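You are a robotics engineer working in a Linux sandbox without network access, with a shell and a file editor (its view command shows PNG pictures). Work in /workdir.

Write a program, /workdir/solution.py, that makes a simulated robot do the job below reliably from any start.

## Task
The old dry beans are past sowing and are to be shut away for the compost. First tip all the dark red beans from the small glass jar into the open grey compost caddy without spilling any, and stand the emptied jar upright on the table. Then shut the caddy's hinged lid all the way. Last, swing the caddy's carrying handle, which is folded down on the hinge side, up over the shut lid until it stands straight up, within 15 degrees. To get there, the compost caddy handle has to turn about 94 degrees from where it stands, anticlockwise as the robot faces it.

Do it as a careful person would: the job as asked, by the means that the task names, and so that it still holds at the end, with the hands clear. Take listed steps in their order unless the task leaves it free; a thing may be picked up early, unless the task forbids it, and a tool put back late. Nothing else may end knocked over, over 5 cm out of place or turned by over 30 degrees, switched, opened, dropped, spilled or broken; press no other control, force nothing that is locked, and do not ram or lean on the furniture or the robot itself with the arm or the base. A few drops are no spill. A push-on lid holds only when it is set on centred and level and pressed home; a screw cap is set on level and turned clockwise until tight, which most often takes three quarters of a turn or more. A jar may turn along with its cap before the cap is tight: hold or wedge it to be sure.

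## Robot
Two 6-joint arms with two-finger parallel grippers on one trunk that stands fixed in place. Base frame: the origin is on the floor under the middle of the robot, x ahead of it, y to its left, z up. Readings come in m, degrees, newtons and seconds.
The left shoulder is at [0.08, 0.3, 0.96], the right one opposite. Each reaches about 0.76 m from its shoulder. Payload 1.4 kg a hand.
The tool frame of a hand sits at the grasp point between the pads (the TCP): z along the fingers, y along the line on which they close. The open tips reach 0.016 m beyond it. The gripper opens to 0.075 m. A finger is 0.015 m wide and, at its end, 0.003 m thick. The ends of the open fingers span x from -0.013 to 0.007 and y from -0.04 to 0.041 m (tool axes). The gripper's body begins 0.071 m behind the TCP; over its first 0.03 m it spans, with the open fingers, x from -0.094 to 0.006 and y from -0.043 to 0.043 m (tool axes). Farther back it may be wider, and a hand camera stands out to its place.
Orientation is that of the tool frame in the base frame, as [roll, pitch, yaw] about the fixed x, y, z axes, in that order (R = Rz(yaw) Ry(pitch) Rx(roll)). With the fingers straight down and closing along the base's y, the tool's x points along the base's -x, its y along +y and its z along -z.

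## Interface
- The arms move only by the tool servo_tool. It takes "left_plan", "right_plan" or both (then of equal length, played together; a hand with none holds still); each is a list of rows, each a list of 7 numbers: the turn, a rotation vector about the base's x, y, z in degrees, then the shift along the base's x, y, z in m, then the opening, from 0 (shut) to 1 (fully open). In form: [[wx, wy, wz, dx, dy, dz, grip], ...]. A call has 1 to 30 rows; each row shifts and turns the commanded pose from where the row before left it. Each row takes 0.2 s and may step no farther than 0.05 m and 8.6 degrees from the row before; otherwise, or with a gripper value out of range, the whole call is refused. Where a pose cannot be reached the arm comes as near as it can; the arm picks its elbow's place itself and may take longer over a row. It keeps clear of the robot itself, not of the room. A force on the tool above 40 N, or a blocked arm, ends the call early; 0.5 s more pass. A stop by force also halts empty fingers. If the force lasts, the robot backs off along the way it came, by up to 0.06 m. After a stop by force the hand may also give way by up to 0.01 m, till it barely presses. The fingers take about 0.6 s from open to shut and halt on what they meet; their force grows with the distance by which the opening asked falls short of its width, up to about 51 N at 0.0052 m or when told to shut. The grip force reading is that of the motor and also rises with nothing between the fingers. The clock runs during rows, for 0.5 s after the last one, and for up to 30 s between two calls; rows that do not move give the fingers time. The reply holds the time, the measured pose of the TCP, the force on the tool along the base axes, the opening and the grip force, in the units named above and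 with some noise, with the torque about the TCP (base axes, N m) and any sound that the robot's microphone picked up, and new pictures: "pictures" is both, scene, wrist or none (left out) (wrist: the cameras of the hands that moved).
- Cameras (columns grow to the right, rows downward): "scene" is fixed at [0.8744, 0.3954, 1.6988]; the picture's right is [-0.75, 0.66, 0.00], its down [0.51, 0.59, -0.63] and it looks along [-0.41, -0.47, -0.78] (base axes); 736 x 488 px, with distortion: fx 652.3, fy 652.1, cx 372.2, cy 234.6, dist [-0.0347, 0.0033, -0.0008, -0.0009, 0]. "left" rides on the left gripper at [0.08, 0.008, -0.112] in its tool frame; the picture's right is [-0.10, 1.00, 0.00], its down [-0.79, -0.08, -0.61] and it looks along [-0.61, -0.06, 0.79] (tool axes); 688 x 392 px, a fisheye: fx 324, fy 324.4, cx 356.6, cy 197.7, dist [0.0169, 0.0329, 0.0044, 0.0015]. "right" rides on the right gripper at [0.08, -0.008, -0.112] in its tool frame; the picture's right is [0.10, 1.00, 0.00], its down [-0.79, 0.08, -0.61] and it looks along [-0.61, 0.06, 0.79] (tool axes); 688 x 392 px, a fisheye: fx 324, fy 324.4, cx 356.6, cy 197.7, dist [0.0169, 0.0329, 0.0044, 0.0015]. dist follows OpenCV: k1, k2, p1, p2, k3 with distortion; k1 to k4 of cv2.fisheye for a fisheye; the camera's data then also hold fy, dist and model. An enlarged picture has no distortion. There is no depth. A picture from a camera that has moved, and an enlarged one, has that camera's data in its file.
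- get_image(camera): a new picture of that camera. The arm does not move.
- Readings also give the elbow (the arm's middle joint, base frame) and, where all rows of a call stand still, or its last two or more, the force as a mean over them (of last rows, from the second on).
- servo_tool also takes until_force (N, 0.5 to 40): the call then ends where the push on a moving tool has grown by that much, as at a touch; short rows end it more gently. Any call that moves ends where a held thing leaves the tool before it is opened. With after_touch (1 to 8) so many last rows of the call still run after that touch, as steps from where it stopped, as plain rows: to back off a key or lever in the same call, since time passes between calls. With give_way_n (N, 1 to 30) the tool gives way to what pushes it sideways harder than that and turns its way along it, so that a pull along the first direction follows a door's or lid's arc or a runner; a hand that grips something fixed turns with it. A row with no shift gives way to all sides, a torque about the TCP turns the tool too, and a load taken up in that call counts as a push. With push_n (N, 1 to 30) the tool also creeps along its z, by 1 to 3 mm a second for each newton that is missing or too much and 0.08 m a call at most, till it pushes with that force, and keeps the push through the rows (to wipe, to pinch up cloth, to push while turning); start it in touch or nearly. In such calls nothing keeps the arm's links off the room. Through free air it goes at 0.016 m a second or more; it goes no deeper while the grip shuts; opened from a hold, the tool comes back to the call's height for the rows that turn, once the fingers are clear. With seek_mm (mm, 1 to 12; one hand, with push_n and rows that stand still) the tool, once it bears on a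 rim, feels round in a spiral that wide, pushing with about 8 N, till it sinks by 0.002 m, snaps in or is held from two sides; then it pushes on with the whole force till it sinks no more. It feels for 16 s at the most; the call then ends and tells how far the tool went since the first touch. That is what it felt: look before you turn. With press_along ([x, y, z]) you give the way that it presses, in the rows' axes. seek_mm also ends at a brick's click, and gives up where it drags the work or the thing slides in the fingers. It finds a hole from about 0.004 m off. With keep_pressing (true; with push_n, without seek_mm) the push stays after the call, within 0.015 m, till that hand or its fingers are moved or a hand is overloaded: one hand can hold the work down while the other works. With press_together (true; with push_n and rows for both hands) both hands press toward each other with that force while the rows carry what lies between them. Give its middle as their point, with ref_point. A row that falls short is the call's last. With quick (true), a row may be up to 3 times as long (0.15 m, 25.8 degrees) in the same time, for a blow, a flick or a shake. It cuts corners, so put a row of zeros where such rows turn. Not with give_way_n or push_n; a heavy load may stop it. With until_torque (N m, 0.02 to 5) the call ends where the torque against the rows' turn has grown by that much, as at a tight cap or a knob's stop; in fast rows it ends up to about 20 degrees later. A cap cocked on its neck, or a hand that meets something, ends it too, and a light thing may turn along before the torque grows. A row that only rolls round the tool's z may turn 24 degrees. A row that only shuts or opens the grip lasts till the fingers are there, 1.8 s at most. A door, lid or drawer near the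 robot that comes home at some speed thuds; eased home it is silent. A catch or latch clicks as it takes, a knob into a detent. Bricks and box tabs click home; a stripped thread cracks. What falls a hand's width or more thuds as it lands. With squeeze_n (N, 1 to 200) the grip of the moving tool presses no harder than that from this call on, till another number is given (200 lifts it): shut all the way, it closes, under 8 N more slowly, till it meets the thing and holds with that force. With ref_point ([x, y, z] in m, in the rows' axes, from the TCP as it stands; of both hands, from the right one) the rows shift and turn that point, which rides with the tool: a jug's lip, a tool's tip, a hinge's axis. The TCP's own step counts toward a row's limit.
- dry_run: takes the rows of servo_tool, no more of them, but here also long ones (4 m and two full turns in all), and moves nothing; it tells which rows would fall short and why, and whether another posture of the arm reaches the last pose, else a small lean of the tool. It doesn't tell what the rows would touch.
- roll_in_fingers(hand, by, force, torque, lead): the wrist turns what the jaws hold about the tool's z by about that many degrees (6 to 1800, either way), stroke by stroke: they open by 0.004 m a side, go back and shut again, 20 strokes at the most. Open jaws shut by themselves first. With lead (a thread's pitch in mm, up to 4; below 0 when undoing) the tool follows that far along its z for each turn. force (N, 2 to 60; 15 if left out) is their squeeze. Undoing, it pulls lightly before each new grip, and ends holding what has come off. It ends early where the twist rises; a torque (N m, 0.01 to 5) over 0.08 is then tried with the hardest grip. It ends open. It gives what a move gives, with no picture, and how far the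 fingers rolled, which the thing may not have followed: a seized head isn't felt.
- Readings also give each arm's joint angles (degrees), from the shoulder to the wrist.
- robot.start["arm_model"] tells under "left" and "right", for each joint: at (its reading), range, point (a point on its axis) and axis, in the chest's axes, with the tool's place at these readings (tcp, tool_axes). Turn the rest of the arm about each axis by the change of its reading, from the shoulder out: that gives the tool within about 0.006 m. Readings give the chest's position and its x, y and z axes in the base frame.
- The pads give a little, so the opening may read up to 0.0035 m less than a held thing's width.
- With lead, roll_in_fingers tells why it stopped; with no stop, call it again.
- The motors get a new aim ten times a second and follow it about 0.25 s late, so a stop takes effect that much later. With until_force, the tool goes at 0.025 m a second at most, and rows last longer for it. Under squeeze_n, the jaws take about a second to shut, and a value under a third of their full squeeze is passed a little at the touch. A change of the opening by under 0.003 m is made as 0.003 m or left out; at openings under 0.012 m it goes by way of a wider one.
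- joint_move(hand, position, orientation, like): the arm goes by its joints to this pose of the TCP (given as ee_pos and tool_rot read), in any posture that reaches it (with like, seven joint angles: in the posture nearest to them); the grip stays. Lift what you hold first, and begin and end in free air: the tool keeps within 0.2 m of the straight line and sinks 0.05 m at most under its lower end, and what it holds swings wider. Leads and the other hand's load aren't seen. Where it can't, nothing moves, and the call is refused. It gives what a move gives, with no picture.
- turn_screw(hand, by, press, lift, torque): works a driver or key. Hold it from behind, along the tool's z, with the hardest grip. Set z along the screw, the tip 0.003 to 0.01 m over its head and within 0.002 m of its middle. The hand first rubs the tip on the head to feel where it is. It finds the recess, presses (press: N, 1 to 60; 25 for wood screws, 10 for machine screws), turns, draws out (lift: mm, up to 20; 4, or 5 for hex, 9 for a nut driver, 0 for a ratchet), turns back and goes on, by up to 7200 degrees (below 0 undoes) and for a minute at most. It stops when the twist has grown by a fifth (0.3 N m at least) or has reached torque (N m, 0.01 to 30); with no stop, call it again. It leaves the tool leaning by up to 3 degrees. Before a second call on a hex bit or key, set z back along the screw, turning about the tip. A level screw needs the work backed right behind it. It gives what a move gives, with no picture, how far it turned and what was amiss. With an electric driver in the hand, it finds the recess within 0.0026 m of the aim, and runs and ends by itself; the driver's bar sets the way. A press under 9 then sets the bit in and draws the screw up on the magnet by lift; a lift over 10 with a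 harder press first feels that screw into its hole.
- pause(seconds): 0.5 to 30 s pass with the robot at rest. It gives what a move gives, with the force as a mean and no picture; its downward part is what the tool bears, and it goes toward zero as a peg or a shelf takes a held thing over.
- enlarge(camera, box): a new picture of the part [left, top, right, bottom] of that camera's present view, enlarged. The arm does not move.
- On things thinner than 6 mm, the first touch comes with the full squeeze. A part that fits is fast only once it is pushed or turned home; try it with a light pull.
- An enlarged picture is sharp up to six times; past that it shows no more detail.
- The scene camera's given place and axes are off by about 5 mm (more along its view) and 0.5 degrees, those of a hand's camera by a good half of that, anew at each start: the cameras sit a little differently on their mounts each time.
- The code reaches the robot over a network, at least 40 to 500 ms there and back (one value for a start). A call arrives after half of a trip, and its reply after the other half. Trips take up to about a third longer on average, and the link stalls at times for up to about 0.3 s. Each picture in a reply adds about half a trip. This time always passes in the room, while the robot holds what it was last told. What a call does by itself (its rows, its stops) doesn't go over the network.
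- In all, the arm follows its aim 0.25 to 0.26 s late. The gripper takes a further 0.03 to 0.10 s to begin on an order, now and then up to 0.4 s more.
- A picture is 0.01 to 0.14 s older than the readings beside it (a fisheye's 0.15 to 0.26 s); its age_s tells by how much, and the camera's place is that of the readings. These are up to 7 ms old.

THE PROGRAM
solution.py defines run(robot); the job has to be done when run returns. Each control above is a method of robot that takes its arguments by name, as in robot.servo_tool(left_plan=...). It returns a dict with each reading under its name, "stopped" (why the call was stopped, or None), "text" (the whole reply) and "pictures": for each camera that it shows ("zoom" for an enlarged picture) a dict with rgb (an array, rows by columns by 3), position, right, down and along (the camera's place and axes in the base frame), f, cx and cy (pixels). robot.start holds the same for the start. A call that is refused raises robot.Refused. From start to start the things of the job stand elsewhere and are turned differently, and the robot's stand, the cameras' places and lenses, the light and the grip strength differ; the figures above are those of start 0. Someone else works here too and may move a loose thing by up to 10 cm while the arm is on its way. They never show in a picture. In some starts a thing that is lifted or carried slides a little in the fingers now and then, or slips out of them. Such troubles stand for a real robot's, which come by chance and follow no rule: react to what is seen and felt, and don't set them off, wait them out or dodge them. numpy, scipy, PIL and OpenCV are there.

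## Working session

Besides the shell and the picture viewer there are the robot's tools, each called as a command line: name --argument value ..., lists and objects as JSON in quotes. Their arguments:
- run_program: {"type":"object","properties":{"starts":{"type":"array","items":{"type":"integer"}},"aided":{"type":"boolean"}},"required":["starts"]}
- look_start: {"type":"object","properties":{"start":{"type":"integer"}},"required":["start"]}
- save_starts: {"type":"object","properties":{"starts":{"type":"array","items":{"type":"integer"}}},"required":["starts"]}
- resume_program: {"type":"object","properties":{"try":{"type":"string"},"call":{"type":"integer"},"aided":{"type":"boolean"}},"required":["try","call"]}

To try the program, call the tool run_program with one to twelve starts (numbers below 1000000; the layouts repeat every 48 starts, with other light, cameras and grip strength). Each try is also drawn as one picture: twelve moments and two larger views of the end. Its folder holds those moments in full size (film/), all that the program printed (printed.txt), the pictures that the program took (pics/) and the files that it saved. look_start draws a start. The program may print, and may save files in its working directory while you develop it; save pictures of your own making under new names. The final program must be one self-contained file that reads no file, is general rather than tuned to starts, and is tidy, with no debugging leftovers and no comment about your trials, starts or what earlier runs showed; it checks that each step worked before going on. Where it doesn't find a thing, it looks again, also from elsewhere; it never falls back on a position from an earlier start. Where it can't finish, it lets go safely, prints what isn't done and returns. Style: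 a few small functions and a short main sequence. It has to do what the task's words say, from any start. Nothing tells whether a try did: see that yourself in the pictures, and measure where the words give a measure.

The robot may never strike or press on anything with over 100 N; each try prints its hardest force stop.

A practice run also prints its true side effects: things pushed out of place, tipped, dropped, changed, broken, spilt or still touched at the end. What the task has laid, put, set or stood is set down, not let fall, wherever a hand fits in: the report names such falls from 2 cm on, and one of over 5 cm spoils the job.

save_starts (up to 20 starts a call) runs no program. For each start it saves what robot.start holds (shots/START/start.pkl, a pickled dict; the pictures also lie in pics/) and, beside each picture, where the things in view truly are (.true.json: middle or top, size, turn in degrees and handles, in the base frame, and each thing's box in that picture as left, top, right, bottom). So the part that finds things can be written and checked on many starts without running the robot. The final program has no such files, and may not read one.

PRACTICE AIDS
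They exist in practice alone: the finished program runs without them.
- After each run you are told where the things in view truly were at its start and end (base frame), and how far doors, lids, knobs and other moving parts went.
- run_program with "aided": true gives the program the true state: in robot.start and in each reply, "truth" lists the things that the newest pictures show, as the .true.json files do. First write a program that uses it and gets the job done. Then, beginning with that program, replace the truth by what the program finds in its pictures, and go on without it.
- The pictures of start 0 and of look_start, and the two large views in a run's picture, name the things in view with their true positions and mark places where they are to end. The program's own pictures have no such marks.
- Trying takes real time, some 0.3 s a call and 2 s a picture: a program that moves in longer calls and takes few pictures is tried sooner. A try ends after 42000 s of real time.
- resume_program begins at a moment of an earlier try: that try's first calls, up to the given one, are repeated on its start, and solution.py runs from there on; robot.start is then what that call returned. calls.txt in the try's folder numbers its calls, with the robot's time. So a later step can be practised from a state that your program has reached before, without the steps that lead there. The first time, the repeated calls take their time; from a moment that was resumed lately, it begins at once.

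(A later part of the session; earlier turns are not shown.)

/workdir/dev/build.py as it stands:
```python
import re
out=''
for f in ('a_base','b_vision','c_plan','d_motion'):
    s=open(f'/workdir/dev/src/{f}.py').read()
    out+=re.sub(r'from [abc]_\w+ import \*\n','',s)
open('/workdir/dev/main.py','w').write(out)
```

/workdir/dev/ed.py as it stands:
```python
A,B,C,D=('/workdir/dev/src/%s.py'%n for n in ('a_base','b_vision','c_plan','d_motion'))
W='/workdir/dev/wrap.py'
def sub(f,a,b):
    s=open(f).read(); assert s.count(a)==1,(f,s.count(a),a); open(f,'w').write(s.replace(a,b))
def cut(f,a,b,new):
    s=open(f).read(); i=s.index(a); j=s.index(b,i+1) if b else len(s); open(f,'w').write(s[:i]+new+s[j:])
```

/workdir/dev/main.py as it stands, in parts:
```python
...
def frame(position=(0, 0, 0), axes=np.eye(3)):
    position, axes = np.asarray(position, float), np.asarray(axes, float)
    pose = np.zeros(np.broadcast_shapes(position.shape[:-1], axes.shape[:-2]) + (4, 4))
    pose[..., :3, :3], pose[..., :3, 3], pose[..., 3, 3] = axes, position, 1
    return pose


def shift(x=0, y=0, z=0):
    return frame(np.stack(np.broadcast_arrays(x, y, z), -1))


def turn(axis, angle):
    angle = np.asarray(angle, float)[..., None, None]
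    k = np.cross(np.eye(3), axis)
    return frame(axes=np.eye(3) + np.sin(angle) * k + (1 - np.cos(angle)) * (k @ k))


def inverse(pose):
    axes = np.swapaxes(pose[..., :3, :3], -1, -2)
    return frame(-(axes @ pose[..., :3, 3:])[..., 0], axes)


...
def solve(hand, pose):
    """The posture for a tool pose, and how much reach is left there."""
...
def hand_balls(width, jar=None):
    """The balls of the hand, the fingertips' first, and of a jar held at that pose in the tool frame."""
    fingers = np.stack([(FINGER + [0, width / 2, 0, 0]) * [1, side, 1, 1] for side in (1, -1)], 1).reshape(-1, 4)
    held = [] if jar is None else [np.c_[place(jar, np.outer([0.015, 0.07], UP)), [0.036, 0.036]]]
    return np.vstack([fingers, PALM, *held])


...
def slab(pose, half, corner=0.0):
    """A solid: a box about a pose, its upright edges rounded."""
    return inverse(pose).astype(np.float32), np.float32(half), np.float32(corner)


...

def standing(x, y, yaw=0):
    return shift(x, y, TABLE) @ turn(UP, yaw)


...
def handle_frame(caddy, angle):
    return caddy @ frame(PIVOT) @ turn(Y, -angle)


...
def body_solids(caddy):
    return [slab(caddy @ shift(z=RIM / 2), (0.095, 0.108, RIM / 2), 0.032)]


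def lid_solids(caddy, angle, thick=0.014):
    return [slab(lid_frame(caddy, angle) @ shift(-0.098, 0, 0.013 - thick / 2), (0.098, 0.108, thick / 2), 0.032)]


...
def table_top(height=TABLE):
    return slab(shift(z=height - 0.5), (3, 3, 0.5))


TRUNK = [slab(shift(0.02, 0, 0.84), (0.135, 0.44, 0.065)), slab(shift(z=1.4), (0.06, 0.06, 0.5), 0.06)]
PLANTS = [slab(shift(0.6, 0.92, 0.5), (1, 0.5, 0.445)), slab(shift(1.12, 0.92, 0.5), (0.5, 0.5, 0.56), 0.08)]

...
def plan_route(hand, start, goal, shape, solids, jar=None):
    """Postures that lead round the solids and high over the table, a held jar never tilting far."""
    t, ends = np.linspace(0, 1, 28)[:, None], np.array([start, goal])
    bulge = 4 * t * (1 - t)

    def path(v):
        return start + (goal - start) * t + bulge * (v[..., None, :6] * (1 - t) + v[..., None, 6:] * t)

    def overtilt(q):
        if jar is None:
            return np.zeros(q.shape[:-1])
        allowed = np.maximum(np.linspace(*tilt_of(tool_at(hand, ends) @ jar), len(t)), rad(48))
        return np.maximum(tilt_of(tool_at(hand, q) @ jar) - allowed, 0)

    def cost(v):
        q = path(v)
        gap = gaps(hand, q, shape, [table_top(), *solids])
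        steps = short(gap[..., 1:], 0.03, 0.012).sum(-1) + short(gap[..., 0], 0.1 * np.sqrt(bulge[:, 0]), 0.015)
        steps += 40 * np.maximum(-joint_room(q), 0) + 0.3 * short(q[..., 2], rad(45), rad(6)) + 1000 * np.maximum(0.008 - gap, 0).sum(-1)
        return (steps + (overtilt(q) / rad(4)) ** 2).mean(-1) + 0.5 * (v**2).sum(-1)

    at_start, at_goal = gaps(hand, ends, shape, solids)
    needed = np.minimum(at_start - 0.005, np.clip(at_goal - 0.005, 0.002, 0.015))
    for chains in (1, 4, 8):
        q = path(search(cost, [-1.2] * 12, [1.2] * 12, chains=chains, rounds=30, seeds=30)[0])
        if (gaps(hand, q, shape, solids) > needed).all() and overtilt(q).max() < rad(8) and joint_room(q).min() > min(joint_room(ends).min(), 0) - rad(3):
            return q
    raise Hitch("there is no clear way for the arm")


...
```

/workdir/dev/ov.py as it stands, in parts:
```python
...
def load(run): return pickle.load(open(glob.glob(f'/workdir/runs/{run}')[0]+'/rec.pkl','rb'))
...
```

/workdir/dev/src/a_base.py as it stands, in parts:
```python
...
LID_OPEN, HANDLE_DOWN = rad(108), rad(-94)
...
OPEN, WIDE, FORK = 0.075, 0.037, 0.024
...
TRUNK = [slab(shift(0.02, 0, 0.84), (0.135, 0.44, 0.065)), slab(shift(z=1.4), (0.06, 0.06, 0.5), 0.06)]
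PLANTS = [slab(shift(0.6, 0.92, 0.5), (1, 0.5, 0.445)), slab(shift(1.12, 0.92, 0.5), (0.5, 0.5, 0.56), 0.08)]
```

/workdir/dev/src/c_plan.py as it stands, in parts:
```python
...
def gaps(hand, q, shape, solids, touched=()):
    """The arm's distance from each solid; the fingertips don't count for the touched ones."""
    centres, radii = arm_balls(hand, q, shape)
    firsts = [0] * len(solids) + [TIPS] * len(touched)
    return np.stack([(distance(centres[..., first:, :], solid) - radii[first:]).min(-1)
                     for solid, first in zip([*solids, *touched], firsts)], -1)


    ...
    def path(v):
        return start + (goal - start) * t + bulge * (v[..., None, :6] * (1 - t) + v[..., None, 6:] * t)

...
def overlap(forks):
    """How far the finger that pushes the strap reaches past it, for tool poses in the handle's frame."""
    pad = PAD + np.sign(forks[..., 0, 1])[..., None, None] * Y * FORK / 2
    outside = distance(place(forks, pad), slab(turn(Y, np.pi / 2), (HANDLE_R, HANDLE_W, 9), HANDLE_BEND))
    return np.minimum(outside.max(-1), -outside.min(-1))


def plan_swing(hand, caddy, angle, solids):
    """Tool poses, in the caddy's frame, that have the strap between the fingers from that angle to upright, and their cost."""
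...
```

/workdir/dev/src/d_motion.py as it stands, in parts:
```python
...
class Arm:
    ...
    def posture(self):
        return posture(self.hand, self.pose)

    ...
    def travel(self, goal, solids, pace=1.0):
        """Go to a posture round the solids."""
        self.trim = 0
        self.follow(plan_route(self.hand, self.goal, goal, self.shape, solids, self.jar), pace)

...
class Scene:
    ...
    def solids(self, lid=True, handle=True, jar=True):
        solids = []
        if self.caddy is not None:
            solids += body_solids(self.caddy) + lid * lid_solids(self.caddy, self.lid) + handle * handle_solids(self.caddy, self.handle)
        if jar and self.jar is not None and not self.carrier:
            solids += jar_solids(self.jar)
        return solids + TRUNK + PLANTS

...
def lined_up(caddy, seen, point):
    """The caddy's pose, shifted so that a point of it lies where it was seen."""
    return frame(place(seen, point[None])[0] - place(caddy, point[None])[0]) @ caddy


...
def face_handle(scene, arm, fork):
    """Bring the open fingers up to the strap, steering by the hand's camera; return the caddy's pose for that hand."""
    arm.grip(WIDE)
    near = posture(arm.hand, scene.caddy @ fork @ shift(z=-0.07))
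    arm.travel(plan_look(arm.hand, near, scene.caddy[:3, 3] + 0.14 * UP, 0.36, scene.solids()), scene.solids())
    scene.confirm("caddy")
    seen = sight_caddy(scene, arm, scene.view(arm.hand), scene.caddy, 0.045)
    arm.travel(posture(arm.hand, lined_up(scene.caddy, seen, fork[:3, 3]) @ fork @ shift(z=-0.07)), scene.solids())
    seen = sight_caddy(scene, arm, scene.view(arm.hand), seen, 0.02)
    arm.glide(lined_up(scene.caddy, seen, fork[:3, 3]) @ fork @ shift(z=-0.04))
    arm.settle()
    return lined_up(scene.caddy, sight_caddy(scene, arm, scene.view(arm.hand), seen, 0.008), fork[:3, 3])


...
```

```bash
cd /workdir/dev; python - <<'E'
from ed import *
sub(A,"slab(shift(1.12, 0.92, 0.5), (0.5, 0.5, 0.56), 0.08)","slab(shift(1.15, 0.9, 0.5), (0.5, 0.5, 0.56), 0.12)")
E
cat > e14.py <<'E'
import sys,pickle,time; sys.path.insert(0,'/workdir/dev/src')
import c_plan; from c_plan import *
np.set_printoptions(precision=0,suppress=True,linewidth=190)
L=pickle.load(open('/workdir/dev/layouts.pkl','rb')); os_=c_plan.search; res=[]
def s2(cost,lo,hi,**k):
    lo,hi=np.array(lo),np.array(hi); lo[0]=-.16; hi[0]=.16; lo[5:]=-1.3; hi[5:]=1.3; hi[2]=.035
    a,b=lo.copy(),hi.copy(); a[0],b[0]=U; a[1],b[1]=FL; a[3],b[3]=TW
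    v,p=os_(cost,a,b,chains=3,rounds=50); res.append(v); return v,p
c_plan.search=s2
s=int(sys.argv[1]); c=standing(*L[s]['caddy']); W=body_solids(c)+lid_solids(c,0)+TRUNK+[table_top()]; sg=float(sys.argv[2])
for U in ((-.09,.09),(.09,.115),(.115,.16)):
  U=sorted(np.array(U)*sg)
  for FL in ((-1,-.1),(.1,1)):
   for TW in ((-1.4,-.3),(-.3,.6),(.6,1.4)):
    P,cost=plan_swing('left',c,HANDLE_DOWN,W+PLANTS); Q,sl=solve('left',c@P); F=inverse(handle_frame(frame(),np.linspace(HANDLE_DOWN,0,16)))@P; v=res[-1]
    if cost<40: print('%.1f'%cost,'u,d',v[[0,2]]*1e3,'tw,lean',np.degrees(v[3:]),'ov',overlap(F)[:4:2]*1e3,'q',np.degrees(Q[0]),'plants',gaps('left',Q,hand_balls(FORK),PLANTS).min(0)*1e3,'body',gaps('left',Q,hand_balls(FORK),W)[:8:2,:2].min(1)*1e3,'back',gaps('left',posture('left',c@P[0]@shift(z=-.07)),hand_balls(WIDE),PLANTS)*1e3,'z',(c@P[0])[:3,2]*100)
E
OMP_NUM_THREADS=1 python e14.py 15 1 > o0.txt & OMP_NUM_THREADS=1 python e14.py 25 -1 > o1.txt; wait; cat o0.txt; echo; cat o1.txt
```

```text
14.7 u,d [113.  21.] tw,lean [ 60.  15. -18. -35.] ov [7. 8.] q [ 12.  59.  45.  62. -33.  -3.] plants [ 3. 14.] body [13. 11.  6.  9.] back [ 5. 22.] z [ 30. -49. -82.]
31.1 u,d [140.   5.] tw,lean [ 34.  35. -40.   6.] ov [10. 11.] q [ 12.  24. 125. -28. -21. -58.] plants [ -7. 140.] body [ 3.  1. -4.  6.] back [-12. 187.] z [ 86. -17. -48.]
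15.3 u,d [115.  23.] tw,lean [ 61.  13. -15. -29.] ov [ 8. 10.] q [ 11.  59.  46.  62. -30.  -7.] plants [ 1. 17.] body [13. 10.  6.  8.] back [ 9. 26.] z [ 29. -45. -84.]

15.5 u,d [-90.   8.] tw,lean [ 34.  -3. -30. -26.] ov [13. 16.] q [ 14.  48.  77.  43. -63.   3.] plants [-3. 54.] body [12. 11.  4. 12.] back [-15.  58.] z [ 30. -85. -44.]
5.0 u,d [-90.  11.] tw,lean [ 45. -13. -31. -28.] ov [11. 15.] q [ 12.  42.  83.  36. -54.   2.] plants [22. 71.] body [11. 10.  4. 11.] back [ 5. 72.] z [ 35. -75. -56.]
14.7 u,d [-95.   7.] tw,lean [ 34.  -4. -30. -26.] ov [12. 13.] q [ 14.  49.  75.  44. -63.   3.] plants [-2. 50.] body [15. 14.  7. 14.] back [-14.  53.] z [ 30. -85. -44.]
4.2 u,d [-96.  11.] tw,lean [ 45. -28. -22. -27.] ov [10. 13.] q [ 11.  54.  60.  61. -52.  12.] plants [19. 44.] body [12. 12.  6. 11.] back [ 8. 31.] z [ 19. -76. -61.]
```

```bash
cd /workdir/dev; python - <<'E'
from ed import *
cut(A,"PLANTS = [",None,'''# The part of the table that is kept for tall things: the watering can on the left, the potted plants behind it.
PLANTS = [slab(shift(0.18, 0.72, 0.5), (0.3, 0.3, 0.445), 0.05), slab(turn(UP, rad(45)) @ shift(1.09, 0.1, 0.5), (0.3, 0.4, 0.56), 0.07)]
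''')
E
OMP_NUM_THREADS=1 python e14.py 15 1 > o0.txt & OMP_NUM_THREADS=1 python e14.py 25 -1 > o1.txt; wait; cat o0.txt; echo; cat o1.txt
```

```text
5.6 u,d [115.  15.] tw,lean [ 34.  16. -28. -29.] ov [ 9. 10.] q [ 18.  46.  82.  19. -53. -26.] plants [17. 18.] body [17. 15.  9. 17.] back [3. 6.] z [ 56. -66. -51.]
4.8 u,d [115.  10.] tw,lean [ 43.  16. -26. -29.] ov [9. 9.] q [ 17.  46.  76.  31. -46. -18.] plants [41. 18.] body [17. 15.  9. 18.] back [11.  9.] z [ 51. -59. -62.]
4.2 u,d [119.  19.] tw,lean [ 34.  12. -17. -16.] ov [13. 14.] q [ 17.  45.  84.  19. -49. -33.] plants [16. 24.] body [16. 14.  7. 13.] back [ 2. 15.] z [ 56. -62. -55.]
2.7 u,d [122.  12.] tw,lean [ 42.  14. -16.  -5.] ov [13. 15.] q [ 16.  39.  90.  18. -37. -39.] plants [31. 50.] body [17. 14.  7. 14.] back [12. 55.] z [ 59. -45. -67.]

5.2 u,d [-90.   9.] tw,lean [ 34.   2. -33. -27.] ov [14. 16.] q [ 14.  46.  83.  35. -63.  -2.] plants [15. 46.] body [13. 11.  4. 12.] back [-1. 15.] z [ 35. -84. -43.]
3.7 u,d [-90.  10.] tw,lean [ 39.  -9. -35. -26.] ov [12. 15.] q [ 13.  42.  87.  29. -59.  -4.] plants [20. 58.] body [13. 11.  5. 12.] back [ 8. 30.] z [ 39. -79. -47.]
4.8 u,d [-93.   8.] tw,lean [ 34.  -6. -33. -26.] ov [12. 13.] q [ 14.  46.  82.  35. -63.  -2.] plants [16. 44.] body [14. 13.  6. 13.] back [-1. 14.] z [ 35. -84. -43.]
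3.6 u,d [-91.  10.] tw,lean [ 39. -14. -35. -25.] ov [11. 13.] q [ 13.  42.  87.  29. -59.  -4.] plants [22. 57.] body [13. 12.  5. 12.] back [ 9. 30.] z [ 39. -79. -47.]
```

```bash
cd /workdir/dev; python - <<'E'
from ed import *
sub(C,"np.clip(at_goal - 0.005, 0.002, 0.015)","np.clip(at_goal - 0.005, -0.004, 0.015)")
sub(A,"def standing(x, y, yaw=0):",'''def displaced(solids, by):
    return [(to_local @ inverse(by), half, corner) for to_local, half, corner in solids]


def standing(x, y, yaw=0):''')
sub(D,'''    arm.travel(posture(arm.hand, lined_up(scene.caddy, seen, fork[:3, 3]) @ fork @ shift(z=-0.07)), scene.solids())
''','''    caddy = lined_up(scene.caddy, seen, fork[:3, 3])
    arm.travel(posture(arm.hand, caddy @ fork @ shift(z=-0.07)), displaced(scene.solids(), caddy @ inverse(scene.caddy)))
''')
E
python build.py; (OMP_NUM_THREADS=1 python dry.py 0 0 $(seq 0 2 47) > o0.txt 2>&1 & OMP_NUM_THREADS=1 python dry.py 0 0 $(seq 1 2 47) > o1.txt 2>&1; wait) ; cat o0.txt o1.txt
```

```text
L0 grR0.1/-0 grR0.1/-0 grR0.1/-0 poR0.6/136 rest0 grR0.1/-0 nuL1.7 nuR0.0 prL3.5 prR5.7 swL1.1 swR1.1 | empty:lid0 |  18s
L2 grR5.7/-7 grR5.3/-6 grR5.3/-6 poR2.5/122 rest4 grR4.4/-5 nuL7.1 nuR1.1 prL3.8 prR6.0 swL1.2 swR0.9 | empty:table-5 | empty34 29s
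L4 grR8.5/-11 grR15.9/-17 grR15.9/-17 rest51 grR0.1/-0 grR0.2/-0 grR0.2/-0 poR0.4/137 rest1 grR0.2/-0 nuL1.1 nuR0.0 prL3.4 prR5.9 swL1.1 swR1.7 | empty:table-10 | empty32 18s
L6 grR11.7/-13 grR6.7/-9 grR6.7/-9 poR0.7/138 rest2 grR5.9/-8 nuL0.1 nuR0.4 prL4.2 prR5.4 swL2.3 swR1.0 | clear:body-7 clear:lid-6 clear:handle-6 empty:table-7 | empty33 17s
L8 grL35.8/-26 grR0.1/-0 grR0.1/-0 grR0.1/0 poR0.4/139 rest0 grR0.1/-0 nuL1.6 nuR0.0 prL4.1 prR5.4 swL1.1 swR1.4 |  |  17s
L10 grR3.8/-6 grR10.4/-13 grR10.4/-13 rest44 grR0.2/-0 grR0.2/-0 grR0.2/-0 poR1.4/129 rest0 grR0.2/-0 nuL32.2 nuR1.5 prL3.8 prR4.8 swL14.9 swR0.9 | empty:table-8 | empty33 18s
L12 grR2.2/-1 grR2.5/-2 grR2.5/-2 poR1.0/135 rest0 grR2.5/-2 nuL26.4 nuR0.3 prL3.2 prR4.1 swL1.6 swR1.0 |  | empty32 17s
L14 grR6.5/-6 grR3.8/-4 grR3.8/-4 poR2.9/122 rest2 grR3.5/-4 nuL20.3 nuR1.4 prL4.5 prR6.2 swL4.0 swR1.0 | empty:handle4 |  31s
L16 grR0.1/0 grR0.2/0 grR0.2/0 poR1.0/134 rest0 grR0.2/0 nuL0.0 nuR0.4 prL4.7 prR4.1 swL2.0 swR1.2 |  |  18s
L18 grR2.0/-1 grR13.2/-8 grR13.2/-9 poR0.3/139 rest11 grR7.0/-5 nuL1.9 nuR35.2 prL3.6 prR4.0 swL1.2 swR40.2 | empty:table-5 raise:plants3 | empty33 17s
L20 grR16.8/-18 grR23.6/-23 grR23.6/-23 rest58 grR0.5/-1 grR0.6/-1 grR0.6/-1 poR1.8/126 rest0 grR0.6/-1 nuL0.0 nuR3.3 prL5.0 prR5.3 swL1.0 swR0.9 | empty:table-11 | empty32 31s
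L22 grR5.8/-8 grR11.4/-14 grR11.4/-14 rest45 grR0.1/-0 grR0.2/-0 grR0.2/-0 poR1.3/129 rest0 grR0.2/-0 nuL26.2 nuR2.0 prL3.0 prR4.7 swL8.0 swR0.9 | empty:table-8 | empty33 20s
L24 grR21.2/-21 grR11.7/-14 grR11.7/-14 rest48 grR0.6/-1 grR0.2/-0 grR0.2/-0 poR0.4/138 rest0 grR0.2/-0 nuL0.3 nuR35.1 prL3.4 prR4.0 swL1.3 swR14.1 | clear:body9 empty:table-9 | empty33 19s
L26 grL0.7/-1 grR0.1/-0 grR0.1/-0 grR0.1/0 poR1.6/126 rest0 grL1.3/-2 grR0.1/-0 nuL0.0 nuR0.0 prL6.2 prR6.4 swL1.9 swR0.9 | clear:lid2 press:handle-18 | empty33 29s
L28 grR6.0/-0 grR3.4/-0 grR3.4/-0 poR0.6/139 rest1 grR3.1/-0 nuL8.9 nuR2.7 prL3.5 prR3.4 swL1.4 swR0.9 | empty:handle5 |  17s
L30 grR0.1/0 grR0.1/0 grR0.1/0 poR8.6/122 rest0 grR0.1/-0 nuL0.0 nuR0.0 prL4.9 prR11.1 swL1.0 swR2.6 |  | empty33 32s
L32 grL3.4/-3 grR0.1/0 grR0.1/-0 grR0.1/0 poR4.9/122 rest0 grL2.8/-3 grR0.1/-0 nuL0.0 nuR0.6 prL5.8 prR7.0 swL1.5 swR0.9 | clear:lid8 press:handle-5 |  31s
L34 grR11.1/-13 grR21.1/-20 grR21.1/-20 rest53 grR0.3/-0 grR0.8/-1 grR0.8/-1 poR1.0/135 rest0 grR0.8/-1 nuL6.6 nuR0.1 prL3.5 prR3.9 swL1.4 swR1.1 | empty:table-11 | empty32 19s
L36 grR0.1/0 grR0.1/0 grR0.1/-0 poR1.3/129 rest0 grR0.1/-0 nuL0.0 nuR3.4 prL4.2 prR4.9 swL1.4 swR1.0 | clear:lid-2 | empty33 17s
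L38 grR0.3/-0 grR0.4/-0 grR0.4/-0 poR0.9/136 rest1 grR0.4/-0 nuL0.0 nuR2.6 prL5.0 prR4.1 swL1.0 swR1.0 |  |  18s
L40 grR0.4/0 grR0.3/0 grR0.3/0 poR1.0/135 rest0 grR0.3/0 nuL0.0 nuR0.6 prL7.8 prR2.9 swL2.0 swR2.1 |  |  17s
L42 grR1.4/-0 grR1.4/-0 grR1.4/-0 poR0.3/139 rest0 grR1.4/-0 nuL0.9 nuR0.0 prL3.7 prR4.8 swL1.2 swR1.8 |  |  17s
L44 grL18.4/-13 grR0.2/-0 grR0.5/-1 grR0.5/-1 poR1.9/125 rest0 grL21.2/-12 grR0.5/-1 nuL0.0 nuR0.1 prL7.1 prR6.7 swL2.1 swR0.9 | press:handle-14 | empty34 29s
L46 grR1.5/-2 grR1.4/-2 grR1.4/-2 poR0.6/139 rest0 grR1.4/-2 nuL0.0 nuR0.1 prL6.0 prR4.9 swL1.8 swR1.1 | empty:body4 empty:table-0 press:handle10 |  17s
L1 grR0.1/-0 grR0.1/0 grR0.1/-0 poR6.4/122 rest0 grR0.1/-0 nuL2.3 nuR0.1 prL4.3 prR7.9 swL0.9 swR0.9 |  | empty35 29s
L3 grR0.1/-0 grR0.2/-0 grR0.2/-0 poR4.0/122 rest0 grR0.2/-0 nuL0.2 nuR0.0 prL5.5 prR10.0 swL0.9 swR1.1 | press:handle11 | empty33 28s
L5 grL2.2/-3 grR0.1/-0 grR0.1/-0 grR0.1/-0 poR1.5/127 rest0 grL2.1/-2 grR0.1/-0 nuL0.0 nuR3.3 prL3.4 prR4.9 swL5.7 swR2.1 | clear:plants-29 clear:lid-1 | empty33 28s
L7 grR1.3/-0 grR1.3/-0 grR1.3/-0 poR1.1/138 rest0 grR1.3/-0 nuL5.4 nuR0.1 prL4.2 prR5.0 swL1.1 swR1.0 |  |  17s
L9 grR0.6/-1 grR2.7/-4 grR2.7/-4 poR0.7/139 rest1 grR2.4/-4 nuL0.0 nuR0.1 prL5.2 prR4.9 swL1.7 swR1.0 | empty:table-4 | empty35 17s
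L11 grR10.8/-13 grR7.5/-9 grR7.5/-9 rest41 grL26.6/-17 grR0.8/-1 grR0.4/-0 grR0.4/-1 poR7.3/122 rest1 grL21.9/-15 grR0.3/-0 nuL2.2 nuR0.1 prL3.7 prR8.2 swL0.9 swR0.9 | clear:body6 empty:table-7 | empty33 31s
L13 grL1.7/-3 grR0.5/0 grR0.6/0 grR0.6/0 poR3.6/122 rest0 grL0.1/-0 grR0.6/0 nuL0.1 nuR0.0 prL4.2 prR9.6 swL1.1 swR1.9 | clear:body-5 empty:lid4 press:handle8 | empty33 32s
L15 grL6.7/-9 grR0.1/-0 grR0.1/0 grR0.1/-0 poR1.7/126 rest0 grL4.7/-7 grR0.1/0 nuL3.0 prL3.3 prR4.8 swL2.7 |  | empty33 30s
L17 grR0.1/0 grR0.1/-0 grR0.1/-0 poR0.9/136 rest0 grR0.1/-0 nuL0.0 nuR0.9 prL5.0 prR3.9 swL1.7 swR1.1 |  |  18s
L19 grL4.1/-5 grR0.1/-0 grR0.1/-0 grR0.1/0 poR3.6/124 rest0 grL4.2/-5 grR0.1/-0 nuL0.0 nuR0.0 prL5.7 prR10.0 swL1.5 swR1.5 | press:handle-12 |  30s
L21 grR1.1/-1 grR1.5/-2 grR1.5/-2 poR0.9/135 rest0 grR1.5/-2 nuL27.6 nuR2.4 prL3.3 prR4.3 swL8.2 swR0.9 | empty:table-2 empty:handle8 |  18s
L23 grR0.1/0 grR0.1/0 grR0.1/-0 poR1.2/132 rest0 grR0.1/0 nuL0.0 nuR0.2 prL5.4 prR4.4 swL1.7 swR1.1 |  |  18s
L25 grL0.7/0 grR0.1/-0 grR0.1/0 grR0.1/-0 poR0.4/138 rest0 grL0.7/0 grR0.1/-0 nuL0.3 nuR32.5 prL3.0 prR4.0 swL3.6 swR18.5 | clear:plants-44 raise:plants5 |  18s
L27 grL26.1/-23 grR0.1/-0 grR0.1/0 grR0.1/0 poR9.2/122 rest0 grL10.2/-11 grR0.1/-0 nuL0.0 nuR0.1 prL6.2 prR9.1 swL1.8 swR0.9 | press:handle-14 |  31s
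L29 grR8.9/-10 grR12.7/-14 grR12.7/-14 rest45 grR0.4/-0 grR0.7/-1 grR0.7/-1 poR1.6/126 rest0 grR0.6/-1 nuL2.5 prL4.0 prR4.8 swL1.3 | empty:table-8 | empty33 32s
L31 grR0.2/0 grR0.2/0 grR0.2/0 poR0.9/139 rest1 grR0.2/0 nuL26.4 nuR1.7 prL3.0 prR3.7 swL2.7 swR0.9 |  |  17s
L33 grR0.5/-1 grR0.4/-1 grR0.4/-1 poR0.5/138 rest1 grR0.4/-1 nuL23.3 nuR0.0 prL2.9 prR5.2 swL1.3 swR1.0 | clear:body-4 empty:table-0 |  17s
L35 grL47.2/-26 grR0.1/0 grR0.1/0 grR0.1/-0 poR1.6/127 rest0 grR0.1/0 nuL0.0 nuR1.3 prL4.7 prR4.9 swL1.9 swR1.0 |  | empty33 29s
L37 grR0.6/-1 grR0.8/-1 grR0.8/-1 poR0.3/139 rest0 grR0.8/-1 nuL0.0 nuR0.0 prL10.2 prR4.8 swL2.6 swR1.8 | empty:table-0 |  17s
L39 grR0.1/-0 grR0.1/-0 grR0.1/-0 poR6.0/122 rest1 grR0.1/-0 nuL1.5 prL5.1 prR5.9 swL0.9 |  |  28s
L41 grL0.1/0 grR0.3/0 grL0.1/0 grL0.1/-0 poL0.6/139 rest0 grL0.1/-0 grR0.2/0 nuL0.1 nuR28.1 prL3.8 prR4.0 swL1.7 swR1.2 |  | empty33 17s
L43 grR0.1/0 grR0.1/-0 grR0.1/-0 poR3.3/122 rest0 grR0.1/-0 nuL0.0 nuR0.1 prL9.1 prR7.6 swL2.5 swR0.9 | press:handle-24 |  28s
L45 grL10.7/-10 grR0.1/0 grR0.1/-0 grR0.1/-0 poR1.1/130 rest0 grL16.2/-13 grR0.1/0 nuL0.0 nuR0.0 prL6.9 prR6.5 swL1.8 swR1.0 | press:handle-20 | empty33 18s
L47 grL0.1/-0 grR0.3/0 grL0.1/0 grL0.1/-0 poL1.0/134 rest0 grL0.1/0 grR0.3/0 nuL0.2 nuR0.0 prL3.4 prR7.9 swL1.4 swR1.9 |  |  17s
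```

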